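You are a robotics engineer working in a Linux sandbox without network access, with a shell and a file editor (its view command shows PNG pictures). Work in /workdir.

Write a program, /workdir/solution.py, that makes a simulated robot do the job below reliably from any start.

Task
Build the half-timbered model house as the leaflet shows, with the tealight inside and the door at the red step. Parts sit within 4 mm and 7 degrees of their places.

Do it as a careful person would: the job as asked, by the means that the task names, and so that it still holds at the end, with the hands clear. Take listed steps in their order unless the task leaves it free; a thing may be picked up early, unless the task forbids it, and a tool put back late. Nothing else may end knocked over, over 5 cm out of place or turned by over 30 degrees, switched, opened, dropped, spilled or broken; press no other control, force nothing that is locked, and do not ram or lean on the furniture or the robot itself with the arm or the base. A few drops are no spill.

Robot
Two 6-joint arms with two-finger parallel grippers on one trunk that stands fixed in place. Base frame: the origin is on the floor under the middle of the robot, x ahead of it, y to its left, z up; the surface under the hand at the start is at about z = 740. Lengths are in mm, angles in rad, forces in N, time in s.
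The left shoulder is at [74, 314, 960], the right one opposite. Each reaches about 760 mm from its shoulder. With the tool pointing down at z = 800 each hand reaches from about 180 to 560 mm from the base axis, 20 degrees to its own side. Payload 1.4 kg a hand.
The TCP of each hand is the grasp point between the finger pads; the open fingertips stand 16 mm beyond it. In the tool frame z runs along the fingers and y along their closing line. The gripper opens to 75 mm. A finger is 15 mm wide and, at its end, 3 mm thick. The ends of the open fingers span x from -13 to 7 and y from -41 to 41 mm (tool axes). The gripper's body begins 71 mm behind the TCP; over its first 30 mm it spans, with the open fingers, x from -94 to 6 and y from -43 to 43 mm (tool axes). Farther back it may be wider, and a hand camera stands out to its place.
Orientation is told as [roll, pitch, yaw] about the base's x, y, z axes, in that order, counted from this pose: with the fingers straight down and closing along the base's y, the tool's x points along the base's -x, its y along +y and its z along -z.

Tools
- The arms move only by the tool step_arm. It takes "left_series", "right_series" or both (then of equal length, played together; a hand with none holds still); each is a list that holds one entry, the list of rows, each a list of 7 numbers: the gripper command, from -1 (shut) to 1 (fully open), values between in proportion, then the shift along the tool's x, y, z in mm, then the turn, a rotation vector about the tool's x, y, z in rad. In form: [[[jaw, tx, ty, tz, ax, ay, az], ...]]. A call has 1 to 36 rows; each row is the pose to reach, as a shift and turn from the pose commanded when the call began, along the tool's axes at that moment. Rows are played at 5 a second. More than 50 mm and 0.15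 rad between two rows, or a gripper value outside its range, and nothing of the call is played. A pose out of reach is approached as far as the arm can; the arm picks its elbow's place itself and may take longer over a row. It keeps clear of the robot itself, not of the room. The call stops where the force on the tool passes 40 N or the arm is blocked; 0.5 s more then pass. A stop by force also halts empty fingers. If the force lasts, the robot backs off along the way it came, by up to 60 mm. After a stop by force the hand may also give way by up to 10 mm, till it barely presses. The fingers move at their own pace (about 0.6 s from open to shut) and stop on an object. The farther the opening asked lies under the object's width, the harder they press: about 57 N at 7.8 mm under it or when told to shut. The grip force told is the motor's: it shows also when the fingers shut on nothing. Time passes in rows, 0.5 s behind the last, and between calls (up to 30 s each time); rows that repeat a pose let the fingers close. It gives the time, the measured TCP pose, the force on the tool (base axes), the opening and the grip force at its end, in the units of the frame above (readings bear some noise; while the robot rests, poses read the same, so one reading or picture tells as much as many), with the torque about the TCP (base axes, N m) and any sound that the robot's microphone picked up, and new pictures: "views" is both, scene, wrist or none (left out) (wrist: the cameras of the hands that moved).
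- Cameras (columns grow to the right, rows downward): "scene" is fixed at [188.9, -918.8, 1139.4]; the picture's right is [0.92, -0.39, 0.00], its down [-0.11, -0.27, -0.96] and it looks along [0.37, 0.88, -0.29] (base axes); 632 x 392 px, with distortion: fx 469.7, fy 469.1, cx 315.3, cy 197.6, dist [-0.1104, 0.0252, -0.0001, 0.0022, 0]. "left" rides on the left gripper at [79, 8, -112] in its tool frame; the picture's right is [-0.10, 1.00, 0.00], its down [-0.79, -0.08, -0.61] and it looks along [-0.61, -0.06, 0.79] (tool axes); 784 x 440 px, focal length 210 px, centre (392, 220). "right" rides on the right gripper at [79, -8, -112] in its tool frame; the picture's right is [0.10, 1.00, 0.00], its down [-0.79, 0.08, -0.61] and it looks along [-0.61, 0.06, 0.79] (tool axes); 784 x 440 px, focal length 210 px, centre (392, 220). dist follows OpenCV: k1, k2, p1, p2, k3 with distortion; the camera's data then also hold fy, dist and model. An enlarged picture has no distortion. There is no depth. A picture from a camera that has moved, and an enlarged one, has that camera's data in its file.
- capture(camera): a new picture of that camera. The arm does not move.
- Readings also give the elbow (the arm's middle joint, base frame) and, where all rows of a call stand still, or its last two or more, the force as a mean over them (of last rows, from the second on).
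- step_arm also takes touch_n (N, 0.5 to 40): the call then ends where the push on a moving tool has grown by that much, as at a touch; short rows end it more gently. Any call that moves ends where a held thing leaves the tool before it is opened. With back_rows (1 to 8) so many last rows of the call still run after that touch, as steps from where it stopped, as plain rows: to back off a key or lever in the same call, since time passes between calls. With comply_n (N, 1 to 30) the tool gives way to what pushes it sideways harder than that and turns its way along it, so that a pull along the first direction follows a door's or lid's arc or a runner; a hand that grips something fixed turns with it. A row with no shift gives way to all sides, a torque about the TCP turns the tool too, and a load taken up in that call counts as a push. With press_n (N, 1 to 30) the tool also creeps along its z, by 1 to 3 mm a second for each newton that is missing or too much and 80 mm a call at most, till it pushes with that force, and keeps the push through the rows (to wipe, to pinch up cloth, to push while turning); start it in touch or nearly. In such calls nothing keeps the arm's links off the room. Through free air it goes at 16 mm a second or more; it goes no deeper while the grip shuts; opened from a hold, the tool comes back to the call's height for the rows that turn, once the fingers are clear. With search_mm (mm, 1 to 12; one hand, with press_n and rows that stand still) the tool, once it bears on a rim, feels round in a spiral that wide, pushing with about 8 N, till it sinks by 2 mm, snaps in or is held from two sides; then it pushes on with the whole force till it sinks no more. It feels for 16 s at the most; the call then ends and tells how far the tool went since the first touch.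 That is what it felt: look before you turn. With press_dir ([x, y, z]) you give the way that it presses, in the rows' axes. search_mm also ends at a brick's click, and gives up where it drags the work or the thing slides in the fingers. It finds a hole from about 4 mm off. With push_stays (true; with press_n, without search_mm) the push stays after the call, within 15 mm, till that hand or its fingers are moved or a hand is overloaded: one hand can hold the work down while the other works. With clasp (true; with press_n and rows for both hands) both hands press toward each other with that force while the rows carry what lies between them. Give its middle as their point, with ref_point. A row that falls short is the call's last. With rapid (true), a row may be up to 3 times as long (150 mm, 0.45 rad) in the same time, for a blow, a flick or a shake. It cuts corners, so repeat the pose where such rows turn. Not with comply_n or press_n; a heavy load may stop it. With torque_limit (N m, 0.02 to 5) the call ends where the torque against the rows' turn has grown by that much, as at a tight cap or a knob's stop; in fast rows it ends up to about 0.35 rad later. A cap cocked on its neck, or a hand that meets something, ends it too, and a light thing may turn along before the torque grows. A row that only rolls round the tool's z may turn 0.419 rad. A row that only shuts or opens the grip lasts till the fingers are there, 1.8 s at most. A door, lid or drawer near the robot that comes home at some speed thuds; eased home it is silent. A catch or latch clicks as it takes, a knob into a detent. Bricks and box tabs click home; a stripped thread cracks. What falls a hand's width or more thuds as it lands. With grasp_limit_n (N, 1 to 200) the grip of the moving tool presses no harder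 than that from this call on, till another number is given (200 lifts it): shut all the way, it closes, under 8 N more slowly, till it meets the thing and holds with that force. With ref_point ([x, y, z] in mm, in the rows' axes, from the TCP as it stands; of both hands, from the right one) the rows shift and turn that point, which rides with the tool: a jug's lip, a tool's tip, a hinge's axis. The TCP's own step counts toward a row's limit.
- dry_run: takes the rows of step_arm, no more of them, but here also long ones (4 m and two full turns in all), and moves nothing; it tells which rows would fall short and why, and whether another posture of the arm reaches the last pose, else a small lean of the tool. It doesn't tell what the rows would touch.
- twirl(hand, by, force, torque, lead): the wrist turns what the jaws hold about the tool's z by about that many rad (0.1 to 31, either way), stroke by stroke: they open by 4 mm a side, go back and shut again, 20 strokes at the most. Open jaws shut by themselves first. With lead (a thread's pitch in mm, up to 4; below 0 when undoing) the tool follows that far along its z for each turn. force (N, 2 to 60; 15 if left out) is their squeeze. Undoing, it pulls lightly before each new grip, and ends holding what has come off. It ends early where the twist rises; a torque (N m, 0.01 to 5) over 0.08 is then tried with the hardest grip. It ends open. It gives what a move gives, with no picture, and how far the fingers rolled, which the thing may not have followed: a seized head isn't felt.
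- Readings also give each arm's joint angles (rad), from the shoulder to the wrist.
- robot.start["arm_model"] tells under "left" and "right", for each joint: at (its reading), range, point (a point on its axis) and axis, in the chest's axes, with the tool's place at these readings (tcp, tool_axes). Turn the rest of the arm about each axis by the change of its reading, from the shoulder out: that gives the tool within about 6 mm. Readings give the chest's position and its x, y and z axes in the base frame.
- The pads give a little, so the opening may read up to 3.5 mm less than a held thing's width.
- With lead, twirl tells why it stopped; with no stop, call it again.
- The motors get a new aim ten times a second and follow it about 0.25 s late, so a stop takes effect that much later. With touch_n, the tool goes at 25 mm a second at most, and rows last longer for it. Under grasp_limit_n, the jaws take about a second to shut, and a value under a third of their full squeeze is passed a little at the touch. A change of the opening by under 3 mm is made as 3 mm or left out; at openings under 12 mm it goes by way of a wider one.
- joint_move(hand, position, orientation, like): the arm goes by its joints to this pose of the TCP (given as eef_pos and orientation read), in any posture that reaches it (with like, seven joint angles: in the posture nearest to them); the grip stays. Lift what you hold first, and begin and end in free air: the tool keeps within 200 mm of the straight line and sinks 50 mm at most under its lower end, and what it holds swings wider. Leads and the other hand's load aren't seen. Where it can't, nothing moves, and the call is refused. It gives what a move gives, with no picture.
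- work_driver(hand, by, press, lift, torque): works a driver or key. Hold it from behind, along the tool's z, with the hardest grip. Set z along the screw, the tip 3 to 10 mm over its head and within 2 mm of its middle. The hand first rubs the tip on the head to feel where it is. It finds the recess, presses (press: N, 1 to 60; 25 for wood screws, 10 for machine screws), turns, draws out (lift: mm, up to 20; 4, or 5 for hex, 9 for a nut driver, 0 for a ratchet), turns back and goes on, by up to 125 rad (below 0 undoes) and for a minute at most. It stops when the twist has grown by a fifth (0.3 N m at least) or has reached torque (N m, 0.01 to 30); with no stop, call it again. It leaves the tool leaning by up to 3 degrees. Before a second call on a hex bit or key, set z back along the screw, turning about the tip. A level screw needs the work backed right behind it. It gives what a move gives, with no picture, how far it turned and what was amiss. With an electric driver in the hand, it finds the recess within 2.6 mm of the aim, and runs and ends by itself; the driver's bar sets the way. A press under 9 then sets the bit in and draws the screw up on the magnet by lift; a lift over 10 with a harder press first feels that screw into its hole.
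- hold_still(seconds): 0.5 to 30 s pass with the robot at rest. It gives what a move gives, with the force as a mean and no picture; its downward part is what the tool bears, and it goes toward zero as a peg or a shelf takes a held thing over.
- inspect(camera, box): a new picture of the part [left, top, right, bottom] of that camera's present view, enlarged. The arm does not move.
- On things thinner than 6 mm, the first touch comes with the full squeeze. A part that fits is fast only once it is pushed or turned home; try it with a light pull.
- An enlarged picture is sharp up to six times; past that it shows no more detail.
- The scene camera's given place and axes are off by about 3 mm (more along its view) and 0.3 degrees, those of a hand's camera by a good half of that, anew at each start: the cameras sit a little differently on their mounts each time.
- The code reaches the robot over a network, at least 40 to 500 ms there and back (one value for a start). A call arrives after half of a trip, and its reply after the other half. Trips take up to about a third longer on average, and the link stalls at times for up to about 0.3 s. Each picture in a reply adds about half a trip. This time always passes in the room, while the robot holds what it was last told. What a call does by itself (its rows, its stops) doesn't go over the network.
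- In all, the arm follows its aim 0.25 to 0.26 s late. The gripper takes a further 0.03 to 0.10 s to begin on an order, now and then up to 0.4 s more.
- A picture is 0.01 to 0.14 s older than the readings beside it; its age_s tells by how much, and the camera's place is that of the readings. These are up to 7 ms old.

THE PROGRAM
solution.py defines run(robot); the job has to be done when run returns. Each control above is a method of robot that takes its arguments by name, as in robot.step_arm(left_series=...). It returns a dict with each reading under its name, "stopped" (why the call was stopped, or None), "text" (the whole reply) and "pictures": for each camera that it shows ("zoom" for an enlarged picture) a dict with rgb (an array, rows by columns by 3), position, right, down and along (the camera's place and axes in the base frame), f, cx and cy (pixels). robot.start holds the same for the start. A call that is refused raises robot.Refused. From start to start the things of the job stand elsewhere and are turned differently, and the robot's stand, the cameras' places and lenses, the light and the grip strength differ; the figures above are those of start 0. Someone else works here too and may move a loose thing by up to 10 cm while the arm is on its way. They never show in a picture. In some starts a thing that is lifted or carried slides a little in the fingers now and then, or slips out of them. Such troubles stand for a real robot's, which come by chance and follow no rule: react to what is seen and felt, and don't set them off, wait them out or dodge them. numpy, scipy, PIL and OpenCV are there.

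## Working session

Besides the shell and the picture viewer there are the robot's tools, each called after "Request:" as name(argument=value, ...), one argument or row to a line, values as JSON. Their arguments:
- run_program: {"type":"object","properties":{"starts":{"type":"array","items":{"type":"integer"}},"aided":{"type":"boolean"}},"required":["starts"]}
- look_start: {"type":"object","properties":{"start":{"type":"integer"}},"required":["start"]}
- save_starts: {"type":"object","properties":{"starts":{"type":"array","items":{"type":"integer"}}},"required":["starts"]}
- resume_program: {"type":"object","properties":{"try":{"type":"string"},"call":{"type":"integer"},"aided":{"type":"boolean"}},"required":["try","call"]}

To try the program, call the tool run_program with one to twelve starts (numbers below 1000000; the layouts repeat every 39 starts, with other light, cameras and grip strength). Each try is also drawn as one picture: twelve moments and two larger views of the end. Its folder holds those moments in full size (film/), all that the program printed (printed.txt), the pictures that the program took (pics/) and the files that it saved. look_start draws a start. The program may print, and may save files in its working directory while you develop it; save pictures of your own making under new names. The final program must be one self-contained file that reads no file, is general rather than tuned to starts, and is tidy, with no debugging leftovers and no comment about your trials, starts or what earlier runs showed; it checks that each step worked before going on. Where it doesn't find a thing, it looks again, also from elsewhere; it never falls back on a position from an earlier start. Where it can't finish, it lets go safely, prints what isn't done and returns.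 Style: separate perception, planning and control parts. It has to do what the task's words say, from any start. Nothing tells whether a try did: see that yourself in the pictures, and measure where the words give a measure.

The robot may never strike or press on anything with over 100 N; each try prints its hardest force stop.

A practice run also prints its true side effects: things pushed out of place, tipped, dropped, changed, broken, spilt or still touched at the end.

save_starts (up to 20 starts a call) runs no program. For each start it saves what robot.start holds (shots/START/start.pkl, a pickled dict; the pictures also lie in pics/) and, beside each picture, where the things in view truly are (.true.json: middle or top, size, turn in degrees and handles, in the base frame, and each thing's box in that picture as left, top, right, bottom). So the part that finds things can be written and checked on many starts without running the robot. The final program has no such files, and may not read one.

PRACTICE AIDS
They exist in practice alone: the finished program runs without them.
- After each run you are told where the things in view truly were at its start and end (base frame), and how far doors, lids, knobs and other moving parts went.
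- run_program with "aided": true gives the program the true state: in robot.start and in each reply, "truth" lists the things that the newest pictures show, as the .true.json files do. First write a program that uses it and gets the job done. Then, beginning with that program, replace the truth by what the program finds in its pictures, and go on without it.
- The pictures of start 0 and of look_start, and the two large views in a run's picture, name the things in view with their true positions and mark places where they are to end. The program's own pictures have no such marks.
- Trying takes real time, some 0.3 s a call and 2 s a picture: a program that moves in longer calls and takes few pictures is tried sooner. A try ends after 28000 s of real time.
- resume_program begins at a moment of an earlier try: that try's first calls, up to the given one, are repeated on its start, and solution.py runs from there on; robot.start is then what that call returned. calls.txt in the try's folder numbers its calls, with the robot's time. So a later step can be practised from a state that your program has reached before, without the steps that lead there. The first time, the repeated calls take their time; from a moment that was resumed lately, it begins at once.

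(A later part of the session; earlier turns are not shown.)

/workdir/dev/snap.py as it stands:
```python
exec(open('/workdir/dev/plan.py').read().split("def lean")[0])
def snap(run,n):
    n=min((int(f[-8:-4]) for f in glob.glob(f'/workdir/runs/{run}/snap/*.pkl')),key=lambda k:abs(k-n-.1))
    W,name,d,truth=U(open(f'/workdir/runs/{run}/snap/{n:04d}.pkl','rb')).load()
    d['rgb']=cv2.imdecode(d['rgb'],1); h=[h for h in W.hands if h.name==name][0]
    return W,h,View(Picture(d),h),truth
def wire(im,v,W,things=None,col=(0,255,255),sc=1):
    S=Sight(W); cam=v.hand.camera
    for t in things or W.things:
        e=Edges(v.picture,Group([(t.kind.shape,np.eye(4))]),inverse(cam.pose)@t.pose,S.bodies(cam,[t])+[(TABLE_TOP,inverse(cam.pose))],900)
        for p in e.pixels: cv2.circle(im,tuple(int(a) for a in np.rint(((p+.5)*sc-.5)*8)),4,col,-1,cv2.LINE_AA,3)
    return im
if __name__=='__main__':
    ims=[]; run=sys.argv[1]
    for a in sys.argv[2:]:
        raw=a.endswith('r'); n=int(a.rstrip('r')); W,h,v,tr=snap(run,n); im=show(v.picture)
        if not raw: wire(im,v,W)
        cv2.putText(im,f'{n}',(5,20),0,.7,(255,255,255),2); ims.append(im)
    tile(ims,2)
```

Request:
run_program(
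  starts=[207,208,214,220,223,224,225,229,231,205,217,222],
)

```text
start 207: the program ran to its end; ended at 1891 s after 778 calls; force stops 0; side effects: none; picture: runs/029_start207/film.png
truly, at the start (base frame, mm): house plinth middle [345.0, 2.0, 754.0], turned -108.0 degrees; electric tealight middle [554.0, 79.0, 756.0], turned 176.0 degrees; corner post middle [337.0, 471.0, 803.0], turned -2.0 degrees; corner post middle [389.0, 469.0, 803.0], turned -92.0 degrees; corner post middle [441.0, 467.0, 803.0], turned -2.0 degrees; corner post middle [335.0, 420.0, 803.0], turned -92.0 degrees; wall post middle [387.0, 417.0, 797.0], turned -2.0 degrees; wall post middle [439.0, 415.0, 797.0], turned -92.0 degrees; door panel middle [406.0, 311.0, 783.0], turned -93.0 degrees; window panel middle [400.0, 203.0, 783.0], turned -93.0 degrees; plaster panel middle [452.0, 308.0, 783.0], turned -93.0 degrees; plaster panel middle [446.0, 200.0, 783.0], turned -93.0 degrees; brick panel middle [498.0, 306.0, 783.0], turned -93.0 degrees; brick panel middle [492.0, 198.0, 783.0], turned -93.0 degrees; timber frame middle [443.0, -264.0, 747.0], turned -1.0 degrees; house gable middle [359.0, -422.0, 777.0], turned 97.0 degrees
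truly, at the end (base frame, mm): house plinth middle [333.0, -24.0, 754.0], turned -103.0 degrees; electric tealight middle [332.0, -24.0, 780.0], turned 97.0 degrees; corner post middle [305.0, 59.0, 810.0], turned -103.0 degrees; corner post middle [360.0, -107.0, 810.0], turned 76.0 degrees; corner post middle [272.0, -88.0, 810.0], turned -13.0 degrees; corner post middle [393.0, 40.0, 810.0], turned 167.0 degrees; wall post middle [288.0, -14.0, 804.0], turned -102.0 degrees; wall post middle [377.0, -34.0, 804.0], turned -102.0 degrees; door panel middle [296.0, 23.0, 803.0], turned 77.0 degrees; window panel middle [280.0, -51.0, 803.0], turned -101.0 degrees; plaster panel middle [368.0, -71.0, 803.0], turned -102.0 degrees; brick panel middle [349.0, 49.0, 803.0], turned 167.0 degrees; brick panel middle [317.0, -98.0, 803.0], turned -13.0 degrees; timber frame middle [332.0, -24.0, 849.0], turned -103.0 degrees; house gable middle [328.0, -50.0, 864.0], turned -103.0 degrees; house gable middle [350.0, 49.0, 894.0], turned 78.0 degrees
built 15 t 1891 pics 274 cpu 568  isn't where it was. | 1256s gable isn't where it was. | 1340s gable isn't where it was. | 1423s gable isn't where it was. | 1515s gable isn't where it was. | 1596s gable isn't where it was. | 1695s gable isn't where it was. | 1793s gable isn't where it was. | 1891s Not built in: gable, ridge beam, roof half, roof half, chimney.

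start 208: the program ran to its end; ended at 1345 s after 622 calls; force stops 0; side effects: none; picture: runs/029_start208/film.png
truly, at the start (base frame, mm): house plinth middle [353.0, 4.0, 754.0], turned -161.0 degrees; electric tealight middle [590.0, 133.0, 756.0], turned -118.0 degrees; corner post middle [371.0, 490.0, 803.0], turned 14.0 degrees; corner post middle [422.0, 503.0, 803.0], turned -76.0 degrees; corner post middle [472.0, 516.0, 803.0], turned 14.0 degrees; corner post middle [384.0, 440.0, 803.0], turned -76.0 degrees; wall post middle [434.0, 452.0, 797.0], turned 14.0 degrees; wall post middle [485.0, 465.0, 797.0], turned -76.0 degrees; door panel middle [427.0, 306.0, 783.0], turned -93.0 degrees; window panel middle [421.0, 198.0, 783.0], turned -93.0 degrees; plaster panel middle [473.0, 304.0, 783.0], turned -93.0 degrees; plaster panel middle [467.0, 196.0, 783.0], turned -93.0 degrees; brick panel middle [518.0, 302.0, 783.0], turned -93.0 degrees; brick panel middle [513.0, 194.0, 783.0], turned -93.0 degrees; timber frame middle [407.0, -226.0, 747.0], turned 168.0 degrees; house gable middle [664.0, -317.0, 777.0], turned -165.0 degrees
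truly, at the end (base frame, mm): house plinth middle [345.0, 14.0, 754.0], turned -172.0 degrees; corner post middle [277.0, -42.0, 810.0], turned 8.0 degrees; corner post middle [413.0, 68.0, 810.0], turned -171.0 degrees; corner post middle [265.0, 48.0, 810.0], turned -82.0 degrees; corner post middle [426.0, -21.0, 810.0], turned 98.0 degrees; wall post middle [352.0, -31.0, 804.0], turned 8.0 degrees; wall post middle [339.0, 58.0, 804.0], turned 8.0 degrees; door panel middle [376.0, 62.0, 803.0], turned -172.0 degrees; window panel middle [302.0, 53.0, 803.0], turned 8.0 degrees; plaster panel middle [315.0, -36.0, 803.0], turned -171.0 degrees; plaster panel middle [388.0, -26.0, 803.0], turned 8.0 degrees; brick panel middle [271.0, 3.0, 803.0], turned 98.0 degrees; brick panel middle [419.0, 23.0, 803.0], turned -82.0 degrees; timber frame middle [345.0, 13.0, 849.0], turned -172.0 degrees; house gable middle [271.0, 3.0, 894.0], turned 7.0 degrees; house gable middle [420.0, 23.0, 894.0], turned -173.0 degrees
built 20 t 1345 pics 218 cpu 193 210s corner post isn't where it was. | 210s corner post stands 12.8 mm and 14 degrees off. | 319s corner post isn't where it was. | 319s corner post stands 9.6 mm and 12 degrees off. | 1345s The house is built.

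start 214: the program ran to its end; ended at 1324 s after 657 calls; force stops 0; side effects: none; picture: runs/029_start214/film.png
truly, at the start (base frame, mm): house plinth middle [314.0, -34.0, 754.0], turned 19.0 degrees; electric tealight middle [644.0, 47.0, 756.0], turned -7.0 degrees; corner post middle [406.0, 392.0, 803.0], turned 1.0 degrees; corner post middle [458.0, 393.0, 803.0], turned -89.0 degrees; corner post middle [510.0, 394.0, 803.0], turned 1.0 degrees; corner post middle [407.0, 340.0, 803.0], turned -89.0 degrees; wall post middle [459.0, 341.0, 797.0], turned 1.0 degrees; wall post middle [511.0, 342.0, 797.0], turned -89.0 degrees; door panel middle [401.0, 242.0, 783.0], turned -84.0 degrees; window panel middle [413.0, 134.0, 783.0], turned -84.0 degrees; plaster panel middle [446.0, 247.0, 783.0], turned -84.0 degrees; plaster panel middle [458.0, 139.0, 783.0], turned -84.0 degrees; brick panel middle [492.0, 252.0, 783.0], turned -84.0 degrees; brick panel middle [504.0, 144.0, 783.0], turned -84.0 degrees; timber frame middle [434.0, -282.0, 747.0], turned -106.0 degrees; house gable middle [429.0, -429.0, 777.0], turned -80.0 degrees
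truly, at the end (base frame, mm): house plinth middle [366.0, -31.0, 754.0], turned 1.0 degrees; electric tealight middle [366.0, -32.0, 780.0], turned -68.0 degrees; corner post middle [292.0, -78.0, 810.0], turned 2.0 degrees; corner post middle [442.0, -76.0, 810.0], turned 91.0 degrees; corner post middle [290.0, 13.0, 810.0], turned -89.0 degrees; corner post middle [440.0, 14.0, 810.0], turned -179.0 degrees; wall post middle [365.0, 13.0, 804.0], turned 1.0 degrees; wall post middle [367.0, -76.0, 804.0], turned -179.0 degrees; door panel middle [329.0, -76.0, 803.0], turned 1.0 degrees; window panel middle [404.0, -76.0, 803.0], turned 1.0 degrees; plaster panel middle [327.0, 13.0, 803.0], turned 1.0 degrees; plaster panel middle [402.0, 14.0, 803.0], turned 1.0 degrees; brick panel middle [291.0, -33.0, 803.0], turned -89.0 degrees; brick panel middle [441.0, -31.0, 803.0], turned -89.0 degrees; timber frame middle [365.0, -32.0, 849.0], turned 1.0 degrees; house gable middle [291.0, -33.0, 894.0], turned 1.0 degrees
built 20 t 1324 pics 220 cpu 198 1324s The house is built.

start 220: the program ran to its end; ended at 1286 s after 683 calls; force stops 0; side effects: none; picture: runs/029_start220/film.png
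truly, at the start (base frame, mm): house plinth middle [434.0, -9.0, 754.0], turned -177.0 degrees; electric tealight middle [663.0, 10.0, 756.0], turned 105.0 degrees; corner post middle [414.0, 447.0, 803.0], turned -20.0 degrees; corner post middle [463.0, 429.0, 803.0], turned -110.0 degrees; corner post middle [512.0, 411.0, 803.0], turned -20.0 degrees; corner post middle [396.0, 398.0, 803.0], turned -110.0 degrees; wall post middle [445.0, 380.0, 797.0], turned -20.0 degrees; wall post middle [494.0, 362.0, 797.0], turned -110.0 degrees; door panel middle [474.0, 266.0, 783.0], turned -92.0 degrees; window panel middle [470.0, 158.0, 783.0], turned -92.0 degrees; plaster panel middle [520.0, 264.0, 783.0], turned -92.0 degrees; plaster panel middle [516.0, 157.0, 783.0], turned -92.0 degrees; brick panel middle [566.0, 263.0, 783.0], turned -92.0 degrees; brick panel middle [562.0, 155.0, 783.0], turned -92.0 degrees; timber frame middle [437.0, -262.0, 747.0], turned 1.0 degrees; house gable middle [506.0, -592.0, 777.0], turned 106.0 degrees
truly, at the end (base frame, mm): house plinth middle [374.0, -1.0, 754.0], turned 176.0 degrees; electric tealight middle [374.0, -1.0, 780.0], turned 71.0 degrees; corner post middle [302.0, 49.0, 810.0], turned -94.0 degrees; corner post middle [446.0, -51.0, 810.0], turned 86.0 degrees; corner post middle [296.0, -41.0, 810.0], turned -5.0 degrees; corner post middle [452.0, 39.0, 810.0], turned 177.0 degrees; wall post middle [377.0, 44.0, 804.0], turned 175.0 degrees; wall post middle [371.0, -46.0, 804.0], turned 176.0 degrees; door panel middle [415.0, 40.0, 803.0], turned -4.0 degrees; window panel middle [339.0, 46.0, 803.0], turned -5.0 degrees; plaster panel middle [334.0, -44.0, 803.0], turned -3.0 degrees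; plaster panel middle [408.0, -49.0, 803.0], turned -4.0 degrees; brick panel middle [299.0, 4.0, 803.0], turned -93.0 degrees; brick panel middle [449.0, -6.0, 803.0], turned -94.0 degrees; timber frame middle [374.0, -1.0, 849.0], turned -4.0 degrees; house gable middle [300.0, 5.0, 894.0], turned 176.0 degrees
built 20 t 1286 pics 236 cpu 202 643s left arm can't reach that far. | 850s timber frame isn't where it was. | 1030s ridge beam isn't where it was. | 1286s The house is built.

start 223: the program ran to its end; ended at 1281 s after 708 calls; force stops 0; side effects: none; picture: runs/029_start223/film.png
truly, at the start (base frame, mm): house plinth middle [484.0, 8.0, 754.0], turned -97.0 degrees; electric tealight middle [652.0, 143.0, 756.0], turned 39.0 degrees; corner post middle [359.0, 494.0, 803.0], turned -27.0 degrees; corner post middle [406.0, 471.0, 803.0], turned -117.0 degrees; corner post middle [452.0, 447.0, 803.0], turned -27.0 degrees; corner post middle [336.0, 448.0, 803.0], turned -117.0 degrees; wall post middle [382.0, 424.0, 797.0], turned -27.0 degrees; wall post middle [428.0, 401.0, 797.0], turned -117.0 degrees; door panel middle [427.0, 298.0, 783.0], turned -87.0 degrees; window panel middle [433.0, 190.0, 783.0], turned -87.0 degrees; plaster panel middle [472.0, 300.0, 783.0], turned -87.0 degrees; plaster panel middle [479.0, 192.0, 783.0], turned -87.0 degrees; brick panel middle [518.0, 303.0, 783.0], turned -87.0 degrees; brick panel middle [524.0, 195.0, 783.0], turned -87.0 degrees; timber frame middle [428.0, -243.0, 747.0], turned 112.0 degrees; house gable middle [593.0, -468.0, 777.0], turned -32.0 degrees
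truly, at the end (base frame, mm): house plinth middle [326.0, 68.0, 754.0], turned -71.0 degrees; corner post middle [309.0, -18.0, 810.0], turned 19.0 degrees; corner post middle [344.0, 154.0, 810.0], turned -159.0 degrees; corner post middle [259.0, 124.0, 810.0], turned -71.0 degrees; corner post middle [394.0, 12.0, 810.0], turned 109.0 degrees; wall post middle [369.0, 83.0, 804.0], turned -71.0 degrees; wall post middle [284.0, 53.0, 804.0], turned 109.0 degrees; door panel middle [272.0, 88.0, 803.0], turned 109.0 degrees; window panel middle [297.0, 17.0, 803.0], turned -70.0 degrees; plaster panel middle [381.0, 47.0, 803.0], turned -71.0 degrees; brick panel middle [301.0, 138.0, 803.0], turned 19.0 degrees; brick panel middle [351.0, -3.0, 803.0], turned 20.0 degrees; timber frame middle [326.0, 68.0, 849.0], turned 109.0 degrees; house gable middle [352.0, -2.0, 894.0], turned -70.0 degrees; house gable middle [301.0, 138.0, 894.0], turned -70.0 degrees; ridge beam middle [326.0, 68.0, 936.0], turned -70.0 degrees
built 20 t 1281 pics 223 cpu 229 76s plinth isn't where it was. | 1281s The house is built.

start 224: the program ran to its end; ended at 1336 s after 694 calls; force stops 0; side effects: none; picture: runs/029_start224/film.png
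truly, at the start (base frame, mm): house plinth middle [320.0, 78.0, 754.0], turned -95.0 degrees; electric tealight middle [659.0, 139.0, 756.0], turned -44.0 degrees; corner post middle [374.0, 414.0, 803.0], turned 2.0 degrees; corner post middle [426.0, 416.0, 803.0], turned -88.0 degrees; corner post middle [478.0, 418.0, 803.0], turned 2.0 degrees; corner post middle [376.0, 362.0, 803.0], turned -88.0 degrees; wall post middle [428.0, 364.0, 797.0], turned 2.0 degrees; wall post middle [480.0, 366.0, 797.0], turned -88.0 degrees; door panel middle [454.0, 269.0, 783.0], turned -90.0 degrees; window panel middle [453.0, 161.0, 783.0], turned -90.0 degrees; plaster panel middle [500.0, 268.0, 783.0], turned -90.0 degrees; plaster panel middle [499.0, 160.0, 783.0], turned -90.0 degrees; brick panel middle [546.0, 268.0, 783.0], turned -90.0 degrees; brick panel middle [545.0, 160.0, 783.0], turned -90.0 degrees; timber frame middle [438.0, -273.0, 747.0], turned 172.0 degrees; house gable middle [642.0, -378.0, 777.0], turned 145.0 degrees
truly, at the end (base frame, mm): house plinth middle [329.0, 79.0, 754.0], turned -83.0 degrees; electric tealight middle [329.0, 78.0, 780.0], turned -179.0 degrees; corner post middle [292.0, -1.0, 810.0], turned 7.0 degrees; corner post middle [382.0, 10.0, 810.0], turned 98.0 degrees; corner post middle [276.0, 149.0, 810.0], turned -83.0 degrees; corner post middle [365.0, 159.0, 810.0], turned -173.0 degrees; wall post middle [374.0, 84.0, 804.0], turned 98.0 degrees; wall post middle [284.0, 74.0, 804.0], turned -84.0 degrees; door panel middle [280.0, 111.0, 803.0], turned -84.0 degrees; window panel middle [288.0, 37.0, 803.0], turned -83.0 degrees; plaster panel middle [369.0, 121.0, 803.0], turned -84.0 degrees; plaster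 panel middle [378.0, 47.0, 803.0], turned -84.0 degrees; brick panel middle [321.0, 154.0, 803.0], turned 6.0 degrees; brick panel middle [338.0, 4.0, 803.0], turned 7.0 degrees; timber frame middle [329.0, 79.0, 849.0], turned 97.0 degrees; house gable middle [338.0, 5.0, 894.0], turned 96.0 degrees
built 20 t 1336 pics 244 cpu 226 910s right arm stopped: stopped in row 4 (right hand): the held thing left the tool; the commanded pose is now the measured one. | 1336s The house is built.

start 225: the program ran to its end; ended at 1131 s after 649 calls; force stops 0; side effects: none; picture: runs/029_start225/film.png
truly, at the start (base frame, mm): house plinth middle [378.0, -65.0, 754.0], turned 164.0 degrees; electric tealight middle [550.0, 114.0, 756.0], turned -60.0 degrees; corner post middle [329.0, 412.0, 803.0], turned -4.0 degrees; corner post middle [381.0, 409.0, 803.0], turned -94.0 degrees; corner post middle [433.0, 406.0, 803.0], turned -4.0 degrees; corner post middle [326.0, 361.0, 803.0], turned -94.0 degrees; wall post middle [378.0, 357.0, 797.0], turned -4.0 degrees; wall post middle [430.0, 354.0, 797.0], turned -94.0 degrees; door panel middle [357.0, 220.0, 783.0], turned -79.0 degrees; window panel middle [378.0, 114.0, 783.0], turned -79.0 degrees; plaster panel middle [402.0, 229.0, 783.0], turned -79.0 degrees; plaster panel middle [423.0, 123.0, 783.0], turned -79.0 degrees; brick panel middle [448.0, 237.0, 783.0], turned -79.0 degrees; brick panel middle [468.0, 131.0, 783.0], turned -79.0 degrees; timber frame middle [457.0, -274.0, 747.0], turned -91.0 degrees; house gable middle [389.0, -442.0, 777.0], turned -62.0 degrees
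truly, at the end (base frame, mm): house plinth middle [359.0, -54.0, 754.0], turned 166.0 degrees; electric tealight middle [358.0, -54.0, 780.0], turned 90.0 degrees; corner post middle [297.0, 8.0, 810.0], turned -104.0 degrees; corner post middle [421.0, -116.0, 810.0], turned 76.0 degrees; corner post middle [275.0, -80.0, 810.0], turned -14.0 degrees; corner post middle [442.0, -28.0, 810.0], turned 167.0 degrees; wall post middle [348.0, -97.0, 804.0], turned -14.0 degrees; wall post middle [370.0, -10.0, 804.0], turned 166.0 degrees; door panel middle [406.0, -20.0, 803.0], turned -14.0 degrees; window panel middle [333.0, -1.0, 803.0], turned -14.0 degrees; plaster panel middle [312.0, -88.0, 803.0], turned -13.0 degrees; plaster panel middle [384.0, -106.0, 803.0], turned -14.0 degrees; brick panel middle [286.0, -35.0, 803.0], turned -104.0 degrees; brick panel middle [432.0, -72.0, 803.0], turned -104.0 degrees; timber frame middle [359.0, -54.0, 849.0], turned -14.0 degrees; house gable middle [432.0, -72.0, 894.0], turned -13.0 degrees
built 20 t 1132 pics 216 cpu 192 905s right arm can't reach that far. | 1132s The house is built.

start 229: the program ran to its end; ended at 1394 s after 665 calls; force stops 0; side effects: none; picture: runs/029_start229/film.png
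truly, at the start (base frame, mm): house plinth middle [303.0, -6.0, 754.0], turned 153.0 degrees; electric tealight middle [659.0, 100.0, 756.0], turned -172.0 degrees; corner post middle [385.0, 462.0, 803.0], turned -3.0 degrees; corner post middle [436.0, 459.0, 803.0], turned -93.0 degrees; corner post middle [488.0, 457.0, 803.0], turned -3.0 degrees; corner post middle [382.0, 410.0, 803.0], turned -93.0 degrees; wall post middle [434.0, 408.0, 797.0], turned -3.0 degrees; wall post middle [485.0, 405.0, 797.0], turned -93.0 degrees; door panel middle [440.0, 294.0, 783.0], turned -83.0 degrees; window panel middle [452.0, 187.0, 783.0], turned -83.0 degrees; plaster panel middle [485.0, 299.0, 783.0], turned -83.0 degrees; plaster panel middle [498.0, 192.0, 783.0], turned -83.0 degrees; brick panel middle [531.0, 305.0, 783.0], turned -83.0 degrees; brick panel middle [543.0, 197.0, 783.0], turned -83.0 degrees; timber frame middle [442.0, -226.0, 747.0], turned -90.0 degrees; house gable middle [401.0, -382.0, 777.0], turned -108.0 degrees
truly, at the end (base frame, mm): house plinth middle [337.0, -20.0, 754.0], turned -174.0 degrees; corner post middle [267.0, -74.0, 810.0], turned 6.0 degrees; corner post middle [416.0, -57.0, 810.0], turned 97.0 degrees; corner post middle [407.0, 32.0, 810.0], turned -174.0 degrees; corner post middle [257.0, 16.0, 810.0], turned -84.0 degrees; wall post middle [332.0, 24.0, 804.0], turned -174.0 degrees; wall post middle [342.0, -66.0, 804.0], turned -174.0 degrees; door panel middle [369.0, 28.0, 803.0], turned 7.0 degrees; window panel middle [294.0, 20.0, 803.0], turned 6.0 degrees; plaster panel middle [304.0, -70.0, 803.0], turned 7.0 degrees; plaster panel middle [379.0, -61.0, 803.0], turned 6.0 degrees; brick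 panel middle [263.0, -29.0, 803.0], turned -84.0 degrees; timber frame middle [337.0, -21.0, 849.0], turned 6.0 degrees; house gable middle [262.0, -29.0, 894.0], turned 6.0 degrees; house gable middle [412.0, -13.0, 894.0], turned -174.0 degrees; ridge beam middle [336.0, -21.0, 936.0], turned 6.0 degrees
built 20 t 1394 pics 231 cpu 211 1394s The house is built.

start 231: the program ran to its end; ended at 1288 s after 691 calls; force stops 0; side effects: none; picture: runs/029_start231/film.png
truly, at the start (base frame, mm): house plinth middle [408.0, -54.0, 754.0], turned 173.0 degrees; electric tealight middle [606.0, 61.0, 756.0], turned 7.0 degrees; corner post middle [367.0, 345.0, 803.0], turned 32.0 degrees; corner post middle [411.0, 373.0, 803.0], turned -58.0 degrees; corner post middle [455.0, 400.0, 803.0], turned 32.0 degrees; corner post middle [394.0, 301.0, 803.0], turned -58.0 degrees; wall post middle [438.0, 329.0, 797.0], turned 32.0 degrees; wall post middle [482.0, 356.0, 797.0], turned -58.0 degrees; door panel middle [435.0, 208.0, 783.0], turned -92.0 degrees; window panel middle [431.0, 100.0, 783.0], turned -92.0 degrees; plaster panel middle [481.0, 206.0, 783.0], turned -92.0 degrees; plaster panel middle [477.0, 98.0, 783.0], turned -92.0 degrees; brick panel middle [527.0, 204.0, 783.0], turned -92.0 degrees; brick panel middle [523.0, 96.0, 783.0], turned -92.0 degrees; timber frame middle [423.0, -267.0, 747.0], turned -70.0 degrees; house gable middle [289.0, -450.0, 777.0], turned -63.0 degrees
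truly, at the end (base frame, mm): house plinth middle [377.0, -54.0, 754.0], turned 176.0 degrees; electric tealight middle [378.0, -54.0, 780.0], turned 20.0 degrees; corner post middle [449.0, -104.0, 810.0], turned 86.0 degrees; corner post middle [455.0, -14.0, 810.0], turned 175.0 degrees; corner post middle [299.0, -94.0, 810.0], turned -4.0 degrees; corner post middle [305.0, -4.0, 810.0], turned -94.0 degrees; wall post middle [381.0, -9.0, 804.0], turned -4.0 degrees; wall post middle [374.0, -99.0, 804.0], turned 176.0 degrees; door panel middle [418.0, -12.0, 803.0], turned -4.0 degrees; window panel middle [343.0, -7.0, 803.0], turned -4.0 degrees; plaster panel middle [337.0, -96.0, 803.0], turned -3.0 degrees; plaster panel middle [411.0, -101.0, 803.0], turned -4.0 degrees; brick panel middle [303.0, -49.0, 803.0], turned -94.0 degrees; brick panel middle [453.0, -59.0, 803.0], turned -94.0 degrees; timber frame middle [377.0, -54.0, 849.0], turned -4.0 degrees; house gable middle [303.0, -48.0, 894.0], turned -4.0 degrees
built 20 t 1288 pics 230 cpu 203 1151s right arm stopped: stopped in row 7 (right hand): the held thing left the tool; the commanded pose is now the measured one. | 1288s The house is built.

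start 205: the program ran to its end; ended at 1785 s after 893 calls; force stops 0; side effects: none; picture: runs/029_start205/film.png
truly, at the start (base frame, mm): house plinth middle [456.0, -92.0, 754.0], turned -95.0 degrees; electric tealight middle [578.0, 175.0, 756.0], turned 9.0 degrees; corner post middle [374.0, 419.0, 803.0], turned -34.0 degrees; corner post middle [417.0, 390.0, 803.0], turned -124.0 degrees; corner post middle [460.0, 360.0, 803.0], turned -34.0 degrees; corner post middle [344.0, 376.0, 803.0], turned -124.0 degrees; wall post middle [387.0, 346.0, 797.0], turned -34.0 degrees; wall post middle [431.0, 317.0, 797.0], turned -124.0 degrees; door panel middle [350.0, 201.0, 783.0], turned -85.0 degrees; window panel middle [358.0, 93.0, 783.0], turned -85.0 degrees; plaster panel middle [395.0, 204.0, 783.0], turned -85.0 degrees; plaster panel middle [404.0, 97.0, 783.0], turned -85.0 degrees; brick panel middle [441.0, 208.0, 783.0], turned -85.0 degrees; brick panel middle [450.0, 100.0, 783.0], turned -85.0 degrees; timber frame middle [261.0, -276.0, 747.0], turned 130.0 degrees; house gable middle [481.0, -445.0, 777.0], turned -88.0 degrees
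truly, at the end (base frame, mm): house plinth middle [361.0, -73.0, 754.0], turned -18.0 degrees; corner post middle [304.0, -7.0, 810.0], turned -108.0 degrees; corner post middle [418.0, -139.0, 810.0], turned 71.0 degrees; corner post middle [276.0, -92.0, 810.0], turned -19.0 degrees; corner post middle [446.0, -54.0, 810.0], turned 162.0 degrees; wall post middle [347.0, -116.0, 804.0], turned -18.0 degrees; wall post middle [375.0, -30.0, 804.0], turned 162.0 degrees; door panel middle [311.0, -105.0, 803.0], turned -18.0 degrees; window panel middle [383.0, -128.0, 803.0], turned 162.0 degrees; plaster panel middle [339.0, -19.0, 803.0], turned -19.0 degrees; plaster panel middle [410.0, -42.0, 803.0], turned -18.0 degrees; brick panel middle [290.0, -49.0, 803.0], turned -109.0 degrees; brick panel middle [432.0, -96.0, 803.0], turned -108.0 degrees; timber frame middle [360.0, -73.0, 849.0], turned 161.0 degrees; house gable middle [290.0, -50.0, 894.0], turned -18.0 degrees; house gable middle [432.0, -97.0, 894.0], turned -18.0 degrees
built 20 t 1784 pics 287 cpu 285  1405s right arm can't reach that far. | 1430s right arm stopped: stopped in row 5 (right hand): the held thing left the tool; the commanded pose is now the measured one. | 1563s right arm stopped: stopped in row 5 (right hand): the held thing left the tool; the commanded pose is now the measured one. | 1784s The house is built.

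start 217: the program ran to its end; ended at 711 s after 411 calls; force stops 0; side effects: none; picture: runs/029_start217/film.png
truly, at the start (base frame, mm): house plinth middle [369.0, -99.0, 754.0], turned -35.0 degrees; electric tealight middle [703.0, 69.0, 756.0], turned -132.0 degrees; corner post middle [319.0, 389.0, 803.0], turned -21.0 degrees; corner post middle [367.0, 370.0, 803.0], turned -111.0 degrees; corner post middle [416.0, 351.0, 803.0], turned -21.0 degrees; corner post middle [300.0, 340.0, 803.0], turned -111.0 degrees; wall post middle [349.0, 322.0, 797.0], turned -21.0 degrees; wall post middle [397.0, 303.0, 797.0], turned -111.0 degrees; door panel middle [388.0, 194.0, 783.0], turned -80.0 degrees; window panel middle [408.0, 88.0, 783.0], turned -80.0 degrees; plaster panel middle [434.0, 202.0, 783.0], turned -80.0 degrees; plaster panel middle [453.0, 96.0, 783.0], turned -80.0 degrees; brick panel middle [479.0, 211.0, 783.0], turned -80.0 degrees; brick panel middle [498.0, 104.0, 783.0], turned -80.0 degrees; timber frame middle [331.0, -378.0, 747.0], turned -68.0 degrees; house gable middle [606.0, -446.0, 777.0], turned 164.0 degrees
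truly, at the end (base frame, mm): house plinth middle [360.0, -97.0, 754.0], turned -4.0 degrees; electric tealight middle [360.0, -98.0, 780.0], turned -171.0 degrees; corner post middle [283.0, -138.0, 810.0], turned -4.0 degrees; corner post middle [432.0, -147.0, 810.0], turned 87.0 degrees; corner post middle [438.0, -58.0, 810.0], turned 177.0 degrees; corner post middle [288.0, -47.0, 810.0], turned -94.0 degrees; wall post middle [363.0, -53.0, 804.0], turned -4.0 degrees; wall post middle [357.0, -143.0, 804.0], turned 176.0 degrees; door panel middle [389.0, 195.0, 783.0], turned -80.0 degrees; window panel middle [408.0, 88.0, 783.0], turned -80.0 degrees; plaster panel middle [326.0, -51.0, 803.0], turned -4.0 degrees; plaster panel middle [400.0, -56.0, 803.0], turned -4.0 degrees; brick panel middle [286.0, -92.0, 803.0], turned -94.0 degrees; brick panel middle [499.0, 104.0, 783.0], turned -80.0 degrees; timber frame middle [331.0, -378.0, 747.0], turned -68.0 degrees; house gable middle [606.0, -446.0, 777.0], turned 164.0 degrees
built 10 t 711 pics 119 cpu 149 | 693s right arm stopped: out of reach. | 700s right arm stopped: out of reach. | 707s right arm stopped: out of reach. | 709s right arm stopped: out of reach. | 711s right arm stopped: out of reach. | 711s Not built in: brick panel, window panel, door panel, timber frame, gable, gable, ridge beam, roof half, roof half, chimney.

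start 222: the program ran to its end; ended at 1303 s after 741 calls; force stops 0; side effects: none; picture: runs/029_start222/film.png
truly, at the start (base frame, mm): house plinth middle [371.0, 53.0, 754.0], turned 158.0 degrees; electric tealight middle [631.0, 241.0, 756.0], turned 157.0 degrees; corner post middle [401.0, 506.0, 803.0], turned 7.0 degrees; corner post middle [453.0, 513.0, 803.0], turned -83.0 degrees; corner post middle [505.0, 519.0, 803.0], turned 7.0 degrees; corner post middle [408.0, 454.0, 803.0], turned -83.0 degrees; wall post middle [460.0, 461.0, 797.0], turned 7.0 degrees; wall post middle [511.0, 468.0, 797.0], turned -83.0 degrees; door panel middle [417.0, 361.0, 783.0], turned -92.0 degrees; window panel middle [414.0, 254.0, 783.0], turned -92.0 degrees; plaster panel middle [463.0, 360.0, 783.0], turned -92.0 degrees; plaster panel middle [460.0, 252.0, 783.0], turned -92.0 degrees; brick panel middle [509.0, 359.0, 783.0], turned -92.0 degrees; brick panel middle [506.0, 251.0, 783.0], turned -92.0 degrees; timber frame middle [349.0, -178.0, 747.0], turned -59.0 degrees; house gable middle [313.0, -410.0, 777.0], turned 149.0 degrees
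truly, at the end (base frame, mm): house plinth middle [363.0, 52.0, 754.0], turned -178.0 degrees; electric tealight middle [364.0, 52.0, 780.0], turned 100.0 degrees; corner post middle [289.0, 5.0, 810.0], turned 1.0 degrees; corner post middle [440.0, 9.0, 810.0], turned 91.0 degrees; corner post middle [287.0, 95.0, 810.0], turned -88.0 degrees; corner post middle [437.0, 99.0, 810.0], turned -177.0 degrees; wall post middle [361.0, 97.0, 804.0], turned -179.0 degrees; wall post middle [365.0, 7.0, 804.0], turned -179.0 degrees; door panel middle [399.0, 98.0, 803.0], turned -179.0 degrees; window panel middle [324.0, 96.0, 803.0], turned 1.0 degrees; plaster panel middle [402.0, 8.0, 803.0], turned -178.0 degrees; plaster panel middle [327.0, 6.0, 803.0], turned 1.0 degrees; brick panel middle [439.0, 55.0, 803.0], turned 92.0 degrees; brick panel middle [288.0, 51.0, 803.0], turned -89.0 degrees; timber frame middle [363.0, 52.0, 849.0], turned 2.0 degrees; house gable middle [438.0, 55.0, 894.0], turned -178.0 degrees
built 20 t 1303 pics 236 cpu 223 33s plinth isn't where it was. | 1175s left arm can't reach that far. | 1303s The house is built.
```

```bash
cd /workdir; for s in 207 217; do echo == $s; grep -E "SHOVE|TAKE|SET|PRINT|SEARCH|FOUND|STOPPED|DONE|REFUSED|DIP|SOUND" runs/029_start$s/trace.txt | cut -c1-150 | uniq -f2 | tail -n 42 | head -n 34; done
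```

```text
== 207
 795.0 c434 SET door panel (290,25,765 y78) cost 0.2 lean 20 
 846.1 c461 DONE door panel [1.1 0.5 0.2][-0.3 0.1 0.1]
 846.1 c461 TAKE timber frame right (441,-263,740 y0) cost 0.1 lean 0 slack 0 grip [0.0 0.0 11.5] cpu 130
 846.1 c461   ROUTE DIP 0
 865.5 c469 SET timber frame (327,-22,842 y-101) cost 0.1 lean 1 
 890.2 c484 DONE timber frame [0.0 0.0 0.1][0.2 0.0 0.2]
 890.2 c484 TAKE gable right (359,-422,740 y-82) cost 0.1 lean 0 slack 0 grip [0.0 0.0 50.0] cpu 139
 906.5 c491 SET gable (310,-97,858 y-102) cost 0.2 lean 1 
 929.3 c505 DONE gable [0.2 0.2 0.1][0.0 -0.0 0.2]
 929.3 c505 TAKE gable right (599,-505,740 y37) cost 0.5 lean 30 slack 0 grip [0.0 0.0 50.0] cpu 148
 948.7 c515 SET gable (342,50,858 y78) cost 0.2 lean 30 
 973.0 c529 PRINT Setback: the gable isn't where it was.
 973.0 c529 SEARCH gable (311,-97,858 y-102)
1095.5 c557 FOUND gable (0,0,-5000 y0) up [0.0 0.0 1.0]
1095.5 c557 PRINT Setback: the gable isn't where it was.
1095.5 c557 SEARCH gable (0,0,-5000 y0)
1183.2 c579 FOUND gable (0,0,-5000 y0) up [0.0 0.0 1.0]
1183.2 c579 PRINT Setback: the gable isn't where it was.
1183.2 c579 SEARCH gable (0,0,-5000 y0)
1255.9 c602 FOUND gable (0,0,-5000 y0) up [0.0 0.0 1.0]
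1255.9 c602 PRINT Setback: the gable isn't where it was.
1255.9 c602 SEARCH gable (0,0,-5000 y0)
1339.8 c623 FOUND gable (0,0,-5000 y0) up [0.0 0.0 1.0]
1339.8 c623 PRINT Setback: the gable isn't where it was.
1339.8 c623 SEARCH gable (0,0,-5000 y0)
1423.2 c650 FOUND gable (0,0,-5000 y0) up [0.0 0.0 1.0]
1423.2 c650 PRINT Setback: the gable isn't where it was.
1423.2 c650 SEARCH gable (0,0,-5000 y0)
1514.9 c677 FOUND gable (0,0,-5000 y0) up [0.0 0.0 1.0]
1514.9 c677 PRINT Setback: the gable isn't where it was.
1514.9 c677 SEARCH gable (0,0,-5000 y0)
1595.5 c700 FOUND gable (0,0,-5000 y0) up [0.0 0.0 1.0]
1595.5 c700 PRINT Setback: the gable isn't where it was.
1595.5 c700 SEARCH gable (0,0,-5000 y0)
== 217
 244.4 c136 TAKE corner post left (408,354,757 y-20) cost 0.3 lean 20 slack 0 grip [0.0 0.0 60.0] cpu 53
 261.1 c144 SET corner post (437,-57,764 y177) cost 0.2 lean 20 
 300.1 c171 DONE corner post [-0.5 -0.4 0.1][-0.1 0.0 0.2]
 300.1 c171 TAKE corner post left (358,373,757 y-110) cost 1.0 lean 40 slack 0 grip [0.0 0.0 60.0] cpu 59
 316.6 c179 SET corner post (431,-146,764 y87) cost 0.2 lean 40 
 351.1 c203 DONE corner post [-0.0 -0.3 0.1][0.1 -0.1 0.3]
 351.1 c203 TAKE wall post left (340,324,757 y-20) cost 0.2 lean 10 slack 0 grip [0.0 0.0 60.0] cpu 65
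 365.4 c210 SET wall post (362,-52,764 y-3) cost 0.1 lean 10 
 396.0 c231 DONE wall post [-0.3 0.5 0.2][-0.1 0.1 -0.4]
 396.0 c231 TAKE wall post left (389,306,757 y-110) cost 0.3 lean 20 slack 0 grip [0.0 0.0 60.0] cpu 72
 409.3 c238 SET wall post (357,-142,764 y177) cost 0.2 lean 20 
 439.2 c258 DONE wall post [0.2 0.2 0.1][-0.3 -0.1 -0.2]
 439.2 c258 TAKE plaster panel left (427,206,744 y-79) cost 0.3 lean 20 slack 0 grip [0.0 0.0 62.0] cpu 77
 457.0 c267 SET plaster panel (324,-51,764 y-3) cost 0.3 lean 20 
 505.2 c296 DONE plaster panel [-0.1 0.5 0.0][0.7 -0.1 -0.4]
 505.2 c296 TAKE plaster panel left (448,100,744 y-79) cost 0.3 lean 20 slack 0 grip [0.0 0.0 62.0] cpu 89
 521.5 c304 SET plaster panel (398,-55,764 y-3) cost 0.3 lean 20 
 570.1 c335 DONE plaster panel [0.2 0.4 -0.0][0.7 -0.0 0.2]
 570.1 c335 TAKE brick panel left (473,213,744 y-79) cost 0.3 lean 20 slack 0 grip [0.0 0.0 62.0] cpu 99
 585.0 c342 SET brick panel (283,-94,764 y-93) cost 0.1 lean 20 
 628.9 c368 DONE brick panel [0.1 0.6 0.0][0.4 -0.3 0.8]
 628.9 c368 TAKE brick panel left (494,108,744 y-79) cost 1.4 lean 40 slack 0 grip [8.0 0.0 69.0] cpu 109
 639.5 c373 PRINT Setback: the right arm stopped: out of reach.
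 639.5 c373 TAKE brick panel right (494,108,744 y-79) cost 3.0 lean 45 slack 3 grip [-15.0 0.0 69.0] cpu 114
 645.1 c375 PRINT Setback: the right arm stopped: out of reach.
 645.1 c375 TAKE brick panel left (494,108,744 y-79) cost 3.4 lean 40 slack 0 grip [8.0 0.0 69.0] cpu 117
 653.0 c379 PRINT Setback: the right arm stopped: out of reach.
 653.0 c379 TAKE brick panel left (494,108,744 y-79) cost 0.1 lean 10 slack 0 grip [0.0 0.0 62.0] cpu 122
 660.9 c383 PRINT Setback: the right arm stopped: out of reach.
 660.9 c383 TAKE brick panel left (494,108,744 y-79) cost 1.1 lean 20 slack 0 grip [0.0 0.0 62.0] cpu 126
 668.1 c387 PRINT Setback: the right arm stopped: out of reach.
 668.1 c387 TAKE brick panel left (494,108,744 y-79) cost 1.5 lean 0 slack 0 grip [0.0 0.0 62.0] cpu 131
 676.5 c391 PRINT Setback: the right arm stopped: out of reach.
 676.5 c391 TAKE brick panel left (494,108,744 y-79) cost 1.6 lean 10 slack 3 grip [-15.0 0.0 62.0] cpu 136
```

```bash
cd /workdir && awk '$1>=920 && $1<=975' runs/029_start207/trace.txt | cut -c1-150 | grep -v "fit plinth" | head -n 70; ls runs/029_start207/snap | awk '$1>="0500" && $1<="0535"' | tr '\n' ' '
```

```text
 921.1 c498   press 13 to 6.2 f0 [0.4 0.2 5.6][0.3 -0.1 -0.1] aim [0.0 0.0] [0.0 0.0] w 7.1
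 923.2 c499   press 6 to 0.6 f0.0 [-0.2 0.0 0.7][0.2 0.3 0.3] aim [0.0 0.0] [0.0 0.0] w 7.1
 925.2 c500   press 6 to -1.0 f0.7 [-0.6 -0.4 0.5][0.3 0.5 0.1] aim [0.0 0.0] [0.0 0.0] w 7.1
 927.5 c502   jaw 26 -> 26.2 grip 0.0
 929.3 c503   glide miss [0.9 0.5 -1.0] w 26.2
 929.3 c504   view right zoom 2.3
 929.3 c505   view left zoom 3.1
 929.3 c505     fit gable q0.74 n870 [0.1 -0.1 -0.2][0.1 -0.1 0.1]  
 929.3 c505     fit gable q0.70 n740 [-1.1 -0.6 0.3][-0.4 1.0 -1.8]  
 929.3 c505     fit gable q0.74 n870 [0.1 -0.1 -0.2][0.1 -0.1 0.1]  
 929.3 c505     fit gable q0.75 n866 [0.1 -0.1 -0.2][0.1 -0.1 0.1] wide 
 929.3 c505     fit gable q0.70 n736 [0.1 -0.1 0.2][-0.2 0.1 -0.6]  
 929.3 c505     fit door panel q0.94 n52 [0.1 -0.0 0.0][-0.1 -0.0 -0.2]  
 929.3 c505     fit door panel q0.00 n0 [-0.0 -0.0 0.0][0.0 0.0 0.0]  
 929.3 c505     fit window panel q0.99 n29 [0.0 0.3 -0.0][0.1 0.0 -0.0]  
 929.3 c505     fit window panel q0.00 n0 [0.0 0.0 0.0][0.0 0.0 0.0]  
 929.3 c505     fit plaster panel q0.94 n85 [0.2 0.1 0.0][-0.1 -0.2 -0.1]  
 929.3 c505     fit plaster panel q0.00 n0 [-0.0 -0.0 0.0][0.0 0.0 0.0]  
 929.3 c505     fit plaster panel q0.95 n148 [-0.3 -0.4 -0.0][-0.4 0.1 0.0]  
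 929.3 c505     fit brick panel q0.79 n161 [-1.3 0.3 -0.1][-0.2 0.4 0.8]  
 929.3 c505     fit brick panel q0.00 n0 [-0.0 -0.0 0.0][0.0 0.0 0.0]  
 929.3 c505     fit brick panel q0.00 n0 [0.0 -0.0 0.0][0.0 0.0 0.0]  
 929.3 c505     fit corner post q0.78 n125 [-0.6 0.2 0.1][0.2 0.4 -0.0]  
 929.3 c505     fit corner post q0.00 n0 [-0.0 0.0 0.0][0.0 0.0 0.0]  
 929.3 c505     fit corner post q0.00 n0 [-0.0 -0.0 0.0][0.0 0.0 0.0]  
 929.3 c505     fit corner post q0.00 n0 [0.0 -0.0 0.0][0.0 0.0 0.0]  
 929.3 c505     fit corner post q0.79 n161 [0.2 -0.0 -0.0][0.0 -0.4 -0.2]  
 929.3 c505     fit corner post q0.55 n81 [0.1 -0.4 0.3][-0.0 -0.1 0.0]  
 929.3 c505     fit corner post q0.71 n205 [-0.2 0.3 -0.5][0.1 0.0 -0.0]  
 929.3 c505     fit wall post q0.80 n69 [-0.1 0.0 0.1][-0.2 -0.2 0.1]  
 929.3 c505     fit wall post q0.87 n165 [0.3 -0.1 -0.4][0.1 -0.0 0.7]  
 929.3 c505     fit wall post q0.42 n42 [0.4 0.2 0.0][-0.1 0.2 0.1]  
 929.3 c505     fit wall post q0.00 n0 [0.0 0.0 0.0][0.0 0.0 0.0]  
 929.3 c505     fit timber frame q0.81 n662 [0.0 0.1 0.2][0.2 -0.0 -0.1]  
 929.3 c505     fit gable q0.74 n870 [-0.0 0.1 -0.3][0.0 -0.0 0.1]  
 929.3 c505     fit tealight q0.48 n111 [0.1 0.7 0.3][0.3 -0.1 -0.0]  
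 929.3 c505 DONE gable [0.2 0.2 0.1][0.0 -0.0 0.2]
 929.3 c505 TAKE gable right (599,-505,740 y37) cost 0.5 lean 30 slack 0 grip [0.0 0.0 50.0] cpu 148
 937.0 c506   travel right 3 [597 -501 858] w 32.1
 938.2 c508   view right zoom 2.3
 938.2 c508     fit gable q0.79 n791 [-3.6 -0.8 -3.1][-0.5 1.0 -0.5]  
 938.2 c508     fit gable q0.79 n793 [-3.6 -0.7 -3.1][-0.5 1.0 -0.5] wide 
 940.8 c509   glide miss [1.6 -0.2 3.5] w 32.1
 943.0 c512   view right zoom 1.7
 943.0 c512     fit gable q0.77 n803 [-0.9 0.5 0.3][-0.6 0.4 -0.1]  
 943.0 c512     fit gable q0.77 n804 [-0.9 0.5 0.3][-0.6 0.4 -0.1] wide 
 945.8 c513   settle miss [0.1 -0.9 0.7] [-0.4 -0.1 -0.3] sag [0.0 -0.0 0.3]
 947.0 c514   jaw 0 -> 7.3 grip 54.9
 948.7 c515   glide miss [0.4 0.1 -3.1] w 7.3
 948.7 c515 SET gable (342,50,858 y78) cost 0.2 lean 30 
 953.4 c516   travel right 3 [342 52 945] w 7.3
 953.4 c517   view right zoom 1.7
 953.4 c517     fit timber frame q0.73 n524 [0.5 0.4 -0.1][0.3 0.2 -0.1]  
 953.4 c517     fit gable q0.77 n605 [0.3 0.0 -0.1][-0.2 -0.1 0.5]  
 953.4 c517     fit gable q0.76 n604 [0.1 0.0 0.0][-0.3 -0.0 0.3] wide 
 953.4 c518   view left zoom 2.8
 953.4 c518     fit timber frame q0.85 n545 [-0.6 -0.1 0.2][-0.2 -0.1 -0.0]  
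 953.4 c518     fit gable q0.73 n648 [0.2 -0.0 -0.2][-0.1 0.2 -0.7]  
 953.4 c518     fit gable q0.73 n647 [0.2 -0.0 -0.2][-0.1 0.2 -0.7] wide 
 953.4 c518     fit door panel q0.99 n44 [-0.1 -0.2 -0.0][0.1 -0.1 -0.2]  
 953.4 c518     fit door panel q0.00 n0 [-0.0 -0.0 0.0][0.0 0.0 0.0]  
 953.4 c518     fit window panel q0.00 n0 [0.0 0.0 0.0][0.0 0.0 0.0]  
 953.4 c518     fit window panel q0.00 n0 [0.0 0.0 0.0][0.0 0.0 0.0]  
 953.4 c518     fit plaster panel q0.90 n180 [0.1 -0.1 0.0][-0.3 -0.2 -0.2]  
 953.4 c518     fit plaster panel q0.91 n92 [-0.6 -0.3 -0.0][-0.2 0.1 0.1]  
 953.4 c518     fit brick panel q0.00 n0 [-0.0 0.0 0.0][0.0 0.0 0.0]  
 953.4 c518     fit brick panel q0.70 n283 [0.1 1.2 -0.0][0.4 -1.0 0.4]  
 953.4 c518     fit brick panel q0.82 n106 [0.1 0.2 -0.1][-0.0 -0.1 -0.1]  
 953.4 c518     fit corner post q0.96 n12 [-0.2 0.1 0.0][-0.1 -0.1 -0.1]  
 953.4 c518     fit corner post q0.66 n227 [-0.6 -0.0 -0.1][0.1 -0.1 -0.1]  
0504.pkl 0505.pkl 0508.pkl 0512.pkl 0517.pkl 0518.pkl 0520.pkl 0521.pkl 0528.pkl 0529.pkl 0530.pkl 0531.pkl 0533.pkl 
```

```bash
cd /workdir && awk '$1>=953 && $1<=975' runs/029_start207/trace.txt | cut -c1-150 | grep -vE "fit (plinth|door|window|plaster|brick|corner|wall|teal)" | tail -n 44; python3 dev/snap.py 029_start207 517r 518r 520r 521r 528r 529r 2>&1 | tail -n 3
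```

```text
 973.0 c531     fit gable q0.00 n0 [-0.0 -0.0 0.0][0.0 0.0 0.0] wide 
 973.0 c531     fit gable q0.00 n0 [-0.0 -0.0 0.0][0.0 0.0 0.0] wide 
 973.0 c531     fit gable q0.27 n207 [-3.2 17.6 -5.3][2.4 3.9 0.9] wide 
 973.0 c531     fit gable q0.00 n0 [-0.0 0.0 -0.0][0.0 0.0 0.0] wide 
 973.0 c531     fit gable q0.00 n0 [-0.0 -0.0 0.0][0.0 0.0 0.0] wide 
 973.0 c531     fit gable q0.00 n0 [-0.0 -0.0 0.0][0.0 0.0 0.0] wide 
 973.0 c531     fit gable q0.00 n0 [-0.0 -0.0 0.0][0.0 0.0 0.0] wide 
 973.0 c531     fit gable q0.00 n0 [-0.0 -0.0 0.0][0.0 0.0 0.0] wide 
 973.0 c531     fit gable q0.00 n0 [-0.0 -0.0 0.0][0.0 0.0 0.0] wide 
 973.0 c531     fit gable q0.45 n85 [1.9 -3.4 -11.5][5.9 0.7 -3.0] wide 
 973.0 c531     fit gable q0.00 n0 [-0.0 0.0 -0.0][0.0 0.0 0.0] wide 
 973.0 c531     fit gable q0.29 n296 [-13.6 -3.9 4.8][1.6 6.1 -11.6] wide 
 973.0 c531     fit gable q0.00 n0 [-0.0 -0.0 -0.0][0.0 0.0 0.0] wide 
 973.0 c531     fit gable q0.00 n0 [-0.0 -0.0 0.0][0.0 0.0 0.0] wide 
 973.0 c531     fit gable q0.00 n0 [-0.0 -0.0 0.0][0.0 0.0 0.0] wide 
 973.0 c531     fit gable q0.25 n235 [-7.5 -10.2 7.0][-2.0 1.8 0.6] wide 
 973.0 c531     fit gable q0.23 n142 [6.4 11.7 -2.2][1.0 -1.9 -1.7] wide 
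 973.0 c531     fit gable q0.17 n404 [4.2 -5.8 1.0][-1.8 -8.1 -0.8] wide 
 973.0 c531     fit gable q0.56 n110 [2.3 -3.3 1.6][-4.1 -4.0 -8.0] wide 
 973.0 c531     fit gable q0.00 n0 [-0.0 0.0 0.0][0.0 0.0 0.0] wide 
 973.0 c531     fit gable q0.24 n121 [2.8 6.7 11.6][4.1 4.7 11.6] wide 
 973.0 c531     fit gable q0.26 n222 [-2.2 0.2 0.2][-0.7 -0.8 0.3] wide 
 973.0 c531     fit gable q0.00 n0 [-0.0 0.0 -0.0][0.0 0.0 0.0] wide 
 973.0 c531     fit gable q0.41 n36 [-0.0 4.7 -2.9][1.0 1.2 3.4] wide 
 973.0 c531     fit gable q0.00 n0 [-0.0 -0.0 -0.0][0.0 0.0 0.0] wide 
 973.0 c531     fit gable q0.00 n0 [-0.0 -0.0 -0.0][0.0 0.0 0.0] wide 
 973.0 c531     fit gable q0.00 n0 [-0.0 0.0 -0.0][0.0 0.0 0.0] wide 
 973.0 c531     fit gable q0.31 n156 [-4.7 17.8 -9.8][3.9 13.6 -1.9] wide 
 973.0 c531     fit gable q0.32 n114 [-6.1 19.1 4.9][2.2 8.4 -3.5] wide 
 973.0 c531     fit gable q0.36 n79 [-0.2 -2.6 -5.2][1.9 0.8 -2.4] wide 
 973.0 c531     fit gable q0.00 n0 [-0.0 0.0 -0.0][0.0 0.0 0.0] wide 
 973.0 c531     fit gable q0.00 n0 [-0.0 0.0 -0.0][0.0 0.0 0.0] wide 
 973.0 c531     fit gable q0.42 n156 [-10.4 11.4 -2.6][-1.8 19.9 -1.1] wide 
 973.0 c531     fit gable q0.48 n196 [-12.5 10.2 0.4][-0.0 20.0 -3.6] wide 
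 973.0 c531     fit gable q0.14 n162 [-4.0 -6.2 0.2][-0.3 4.0 -2.4] wide 
 973.0 c531     fit gable q0.20 n222 [2.8 10.3 1.8][0.0 -5.4 1.8] wide 
 973.0 c531     fit gable q0.00 n0 [-0.0 -0.0 -0.0][0.0 0.0 0.0] wide 
 973.0 c531     fit gable q0.00 n0 [-0.0 -0.0 -0.0][0.0 0.0 0.0] wide 
 973.0 c531     fit gable q0.00 n0 [-0.0 -0.0 0.0][0.0 0.0 0.0] wide 
 973.0 c531     fit gable q0.00 n0 [-0.0 -0.0 -0.0][0.0 0.0 0.0] wide 
 973.0 c531     fit gable q0.00 n0 [-0.0 0.0 -0.0][0.0 0.0 0.0] wide 
 973.0 c531     fit gable q0.00 n0 [-0.0 0.0 -0.0][0.0 0.0 0.0] wide 
 973.0 c531     fit gable q0.11 n281 [6.2 -5.6 4.9][-3.2 4.4 1.8] wide 
 973.0 c531     fit gable q0.21 n232 [2.2 9.1 0.1][-0.7 -2.0 3.3] wide 
```

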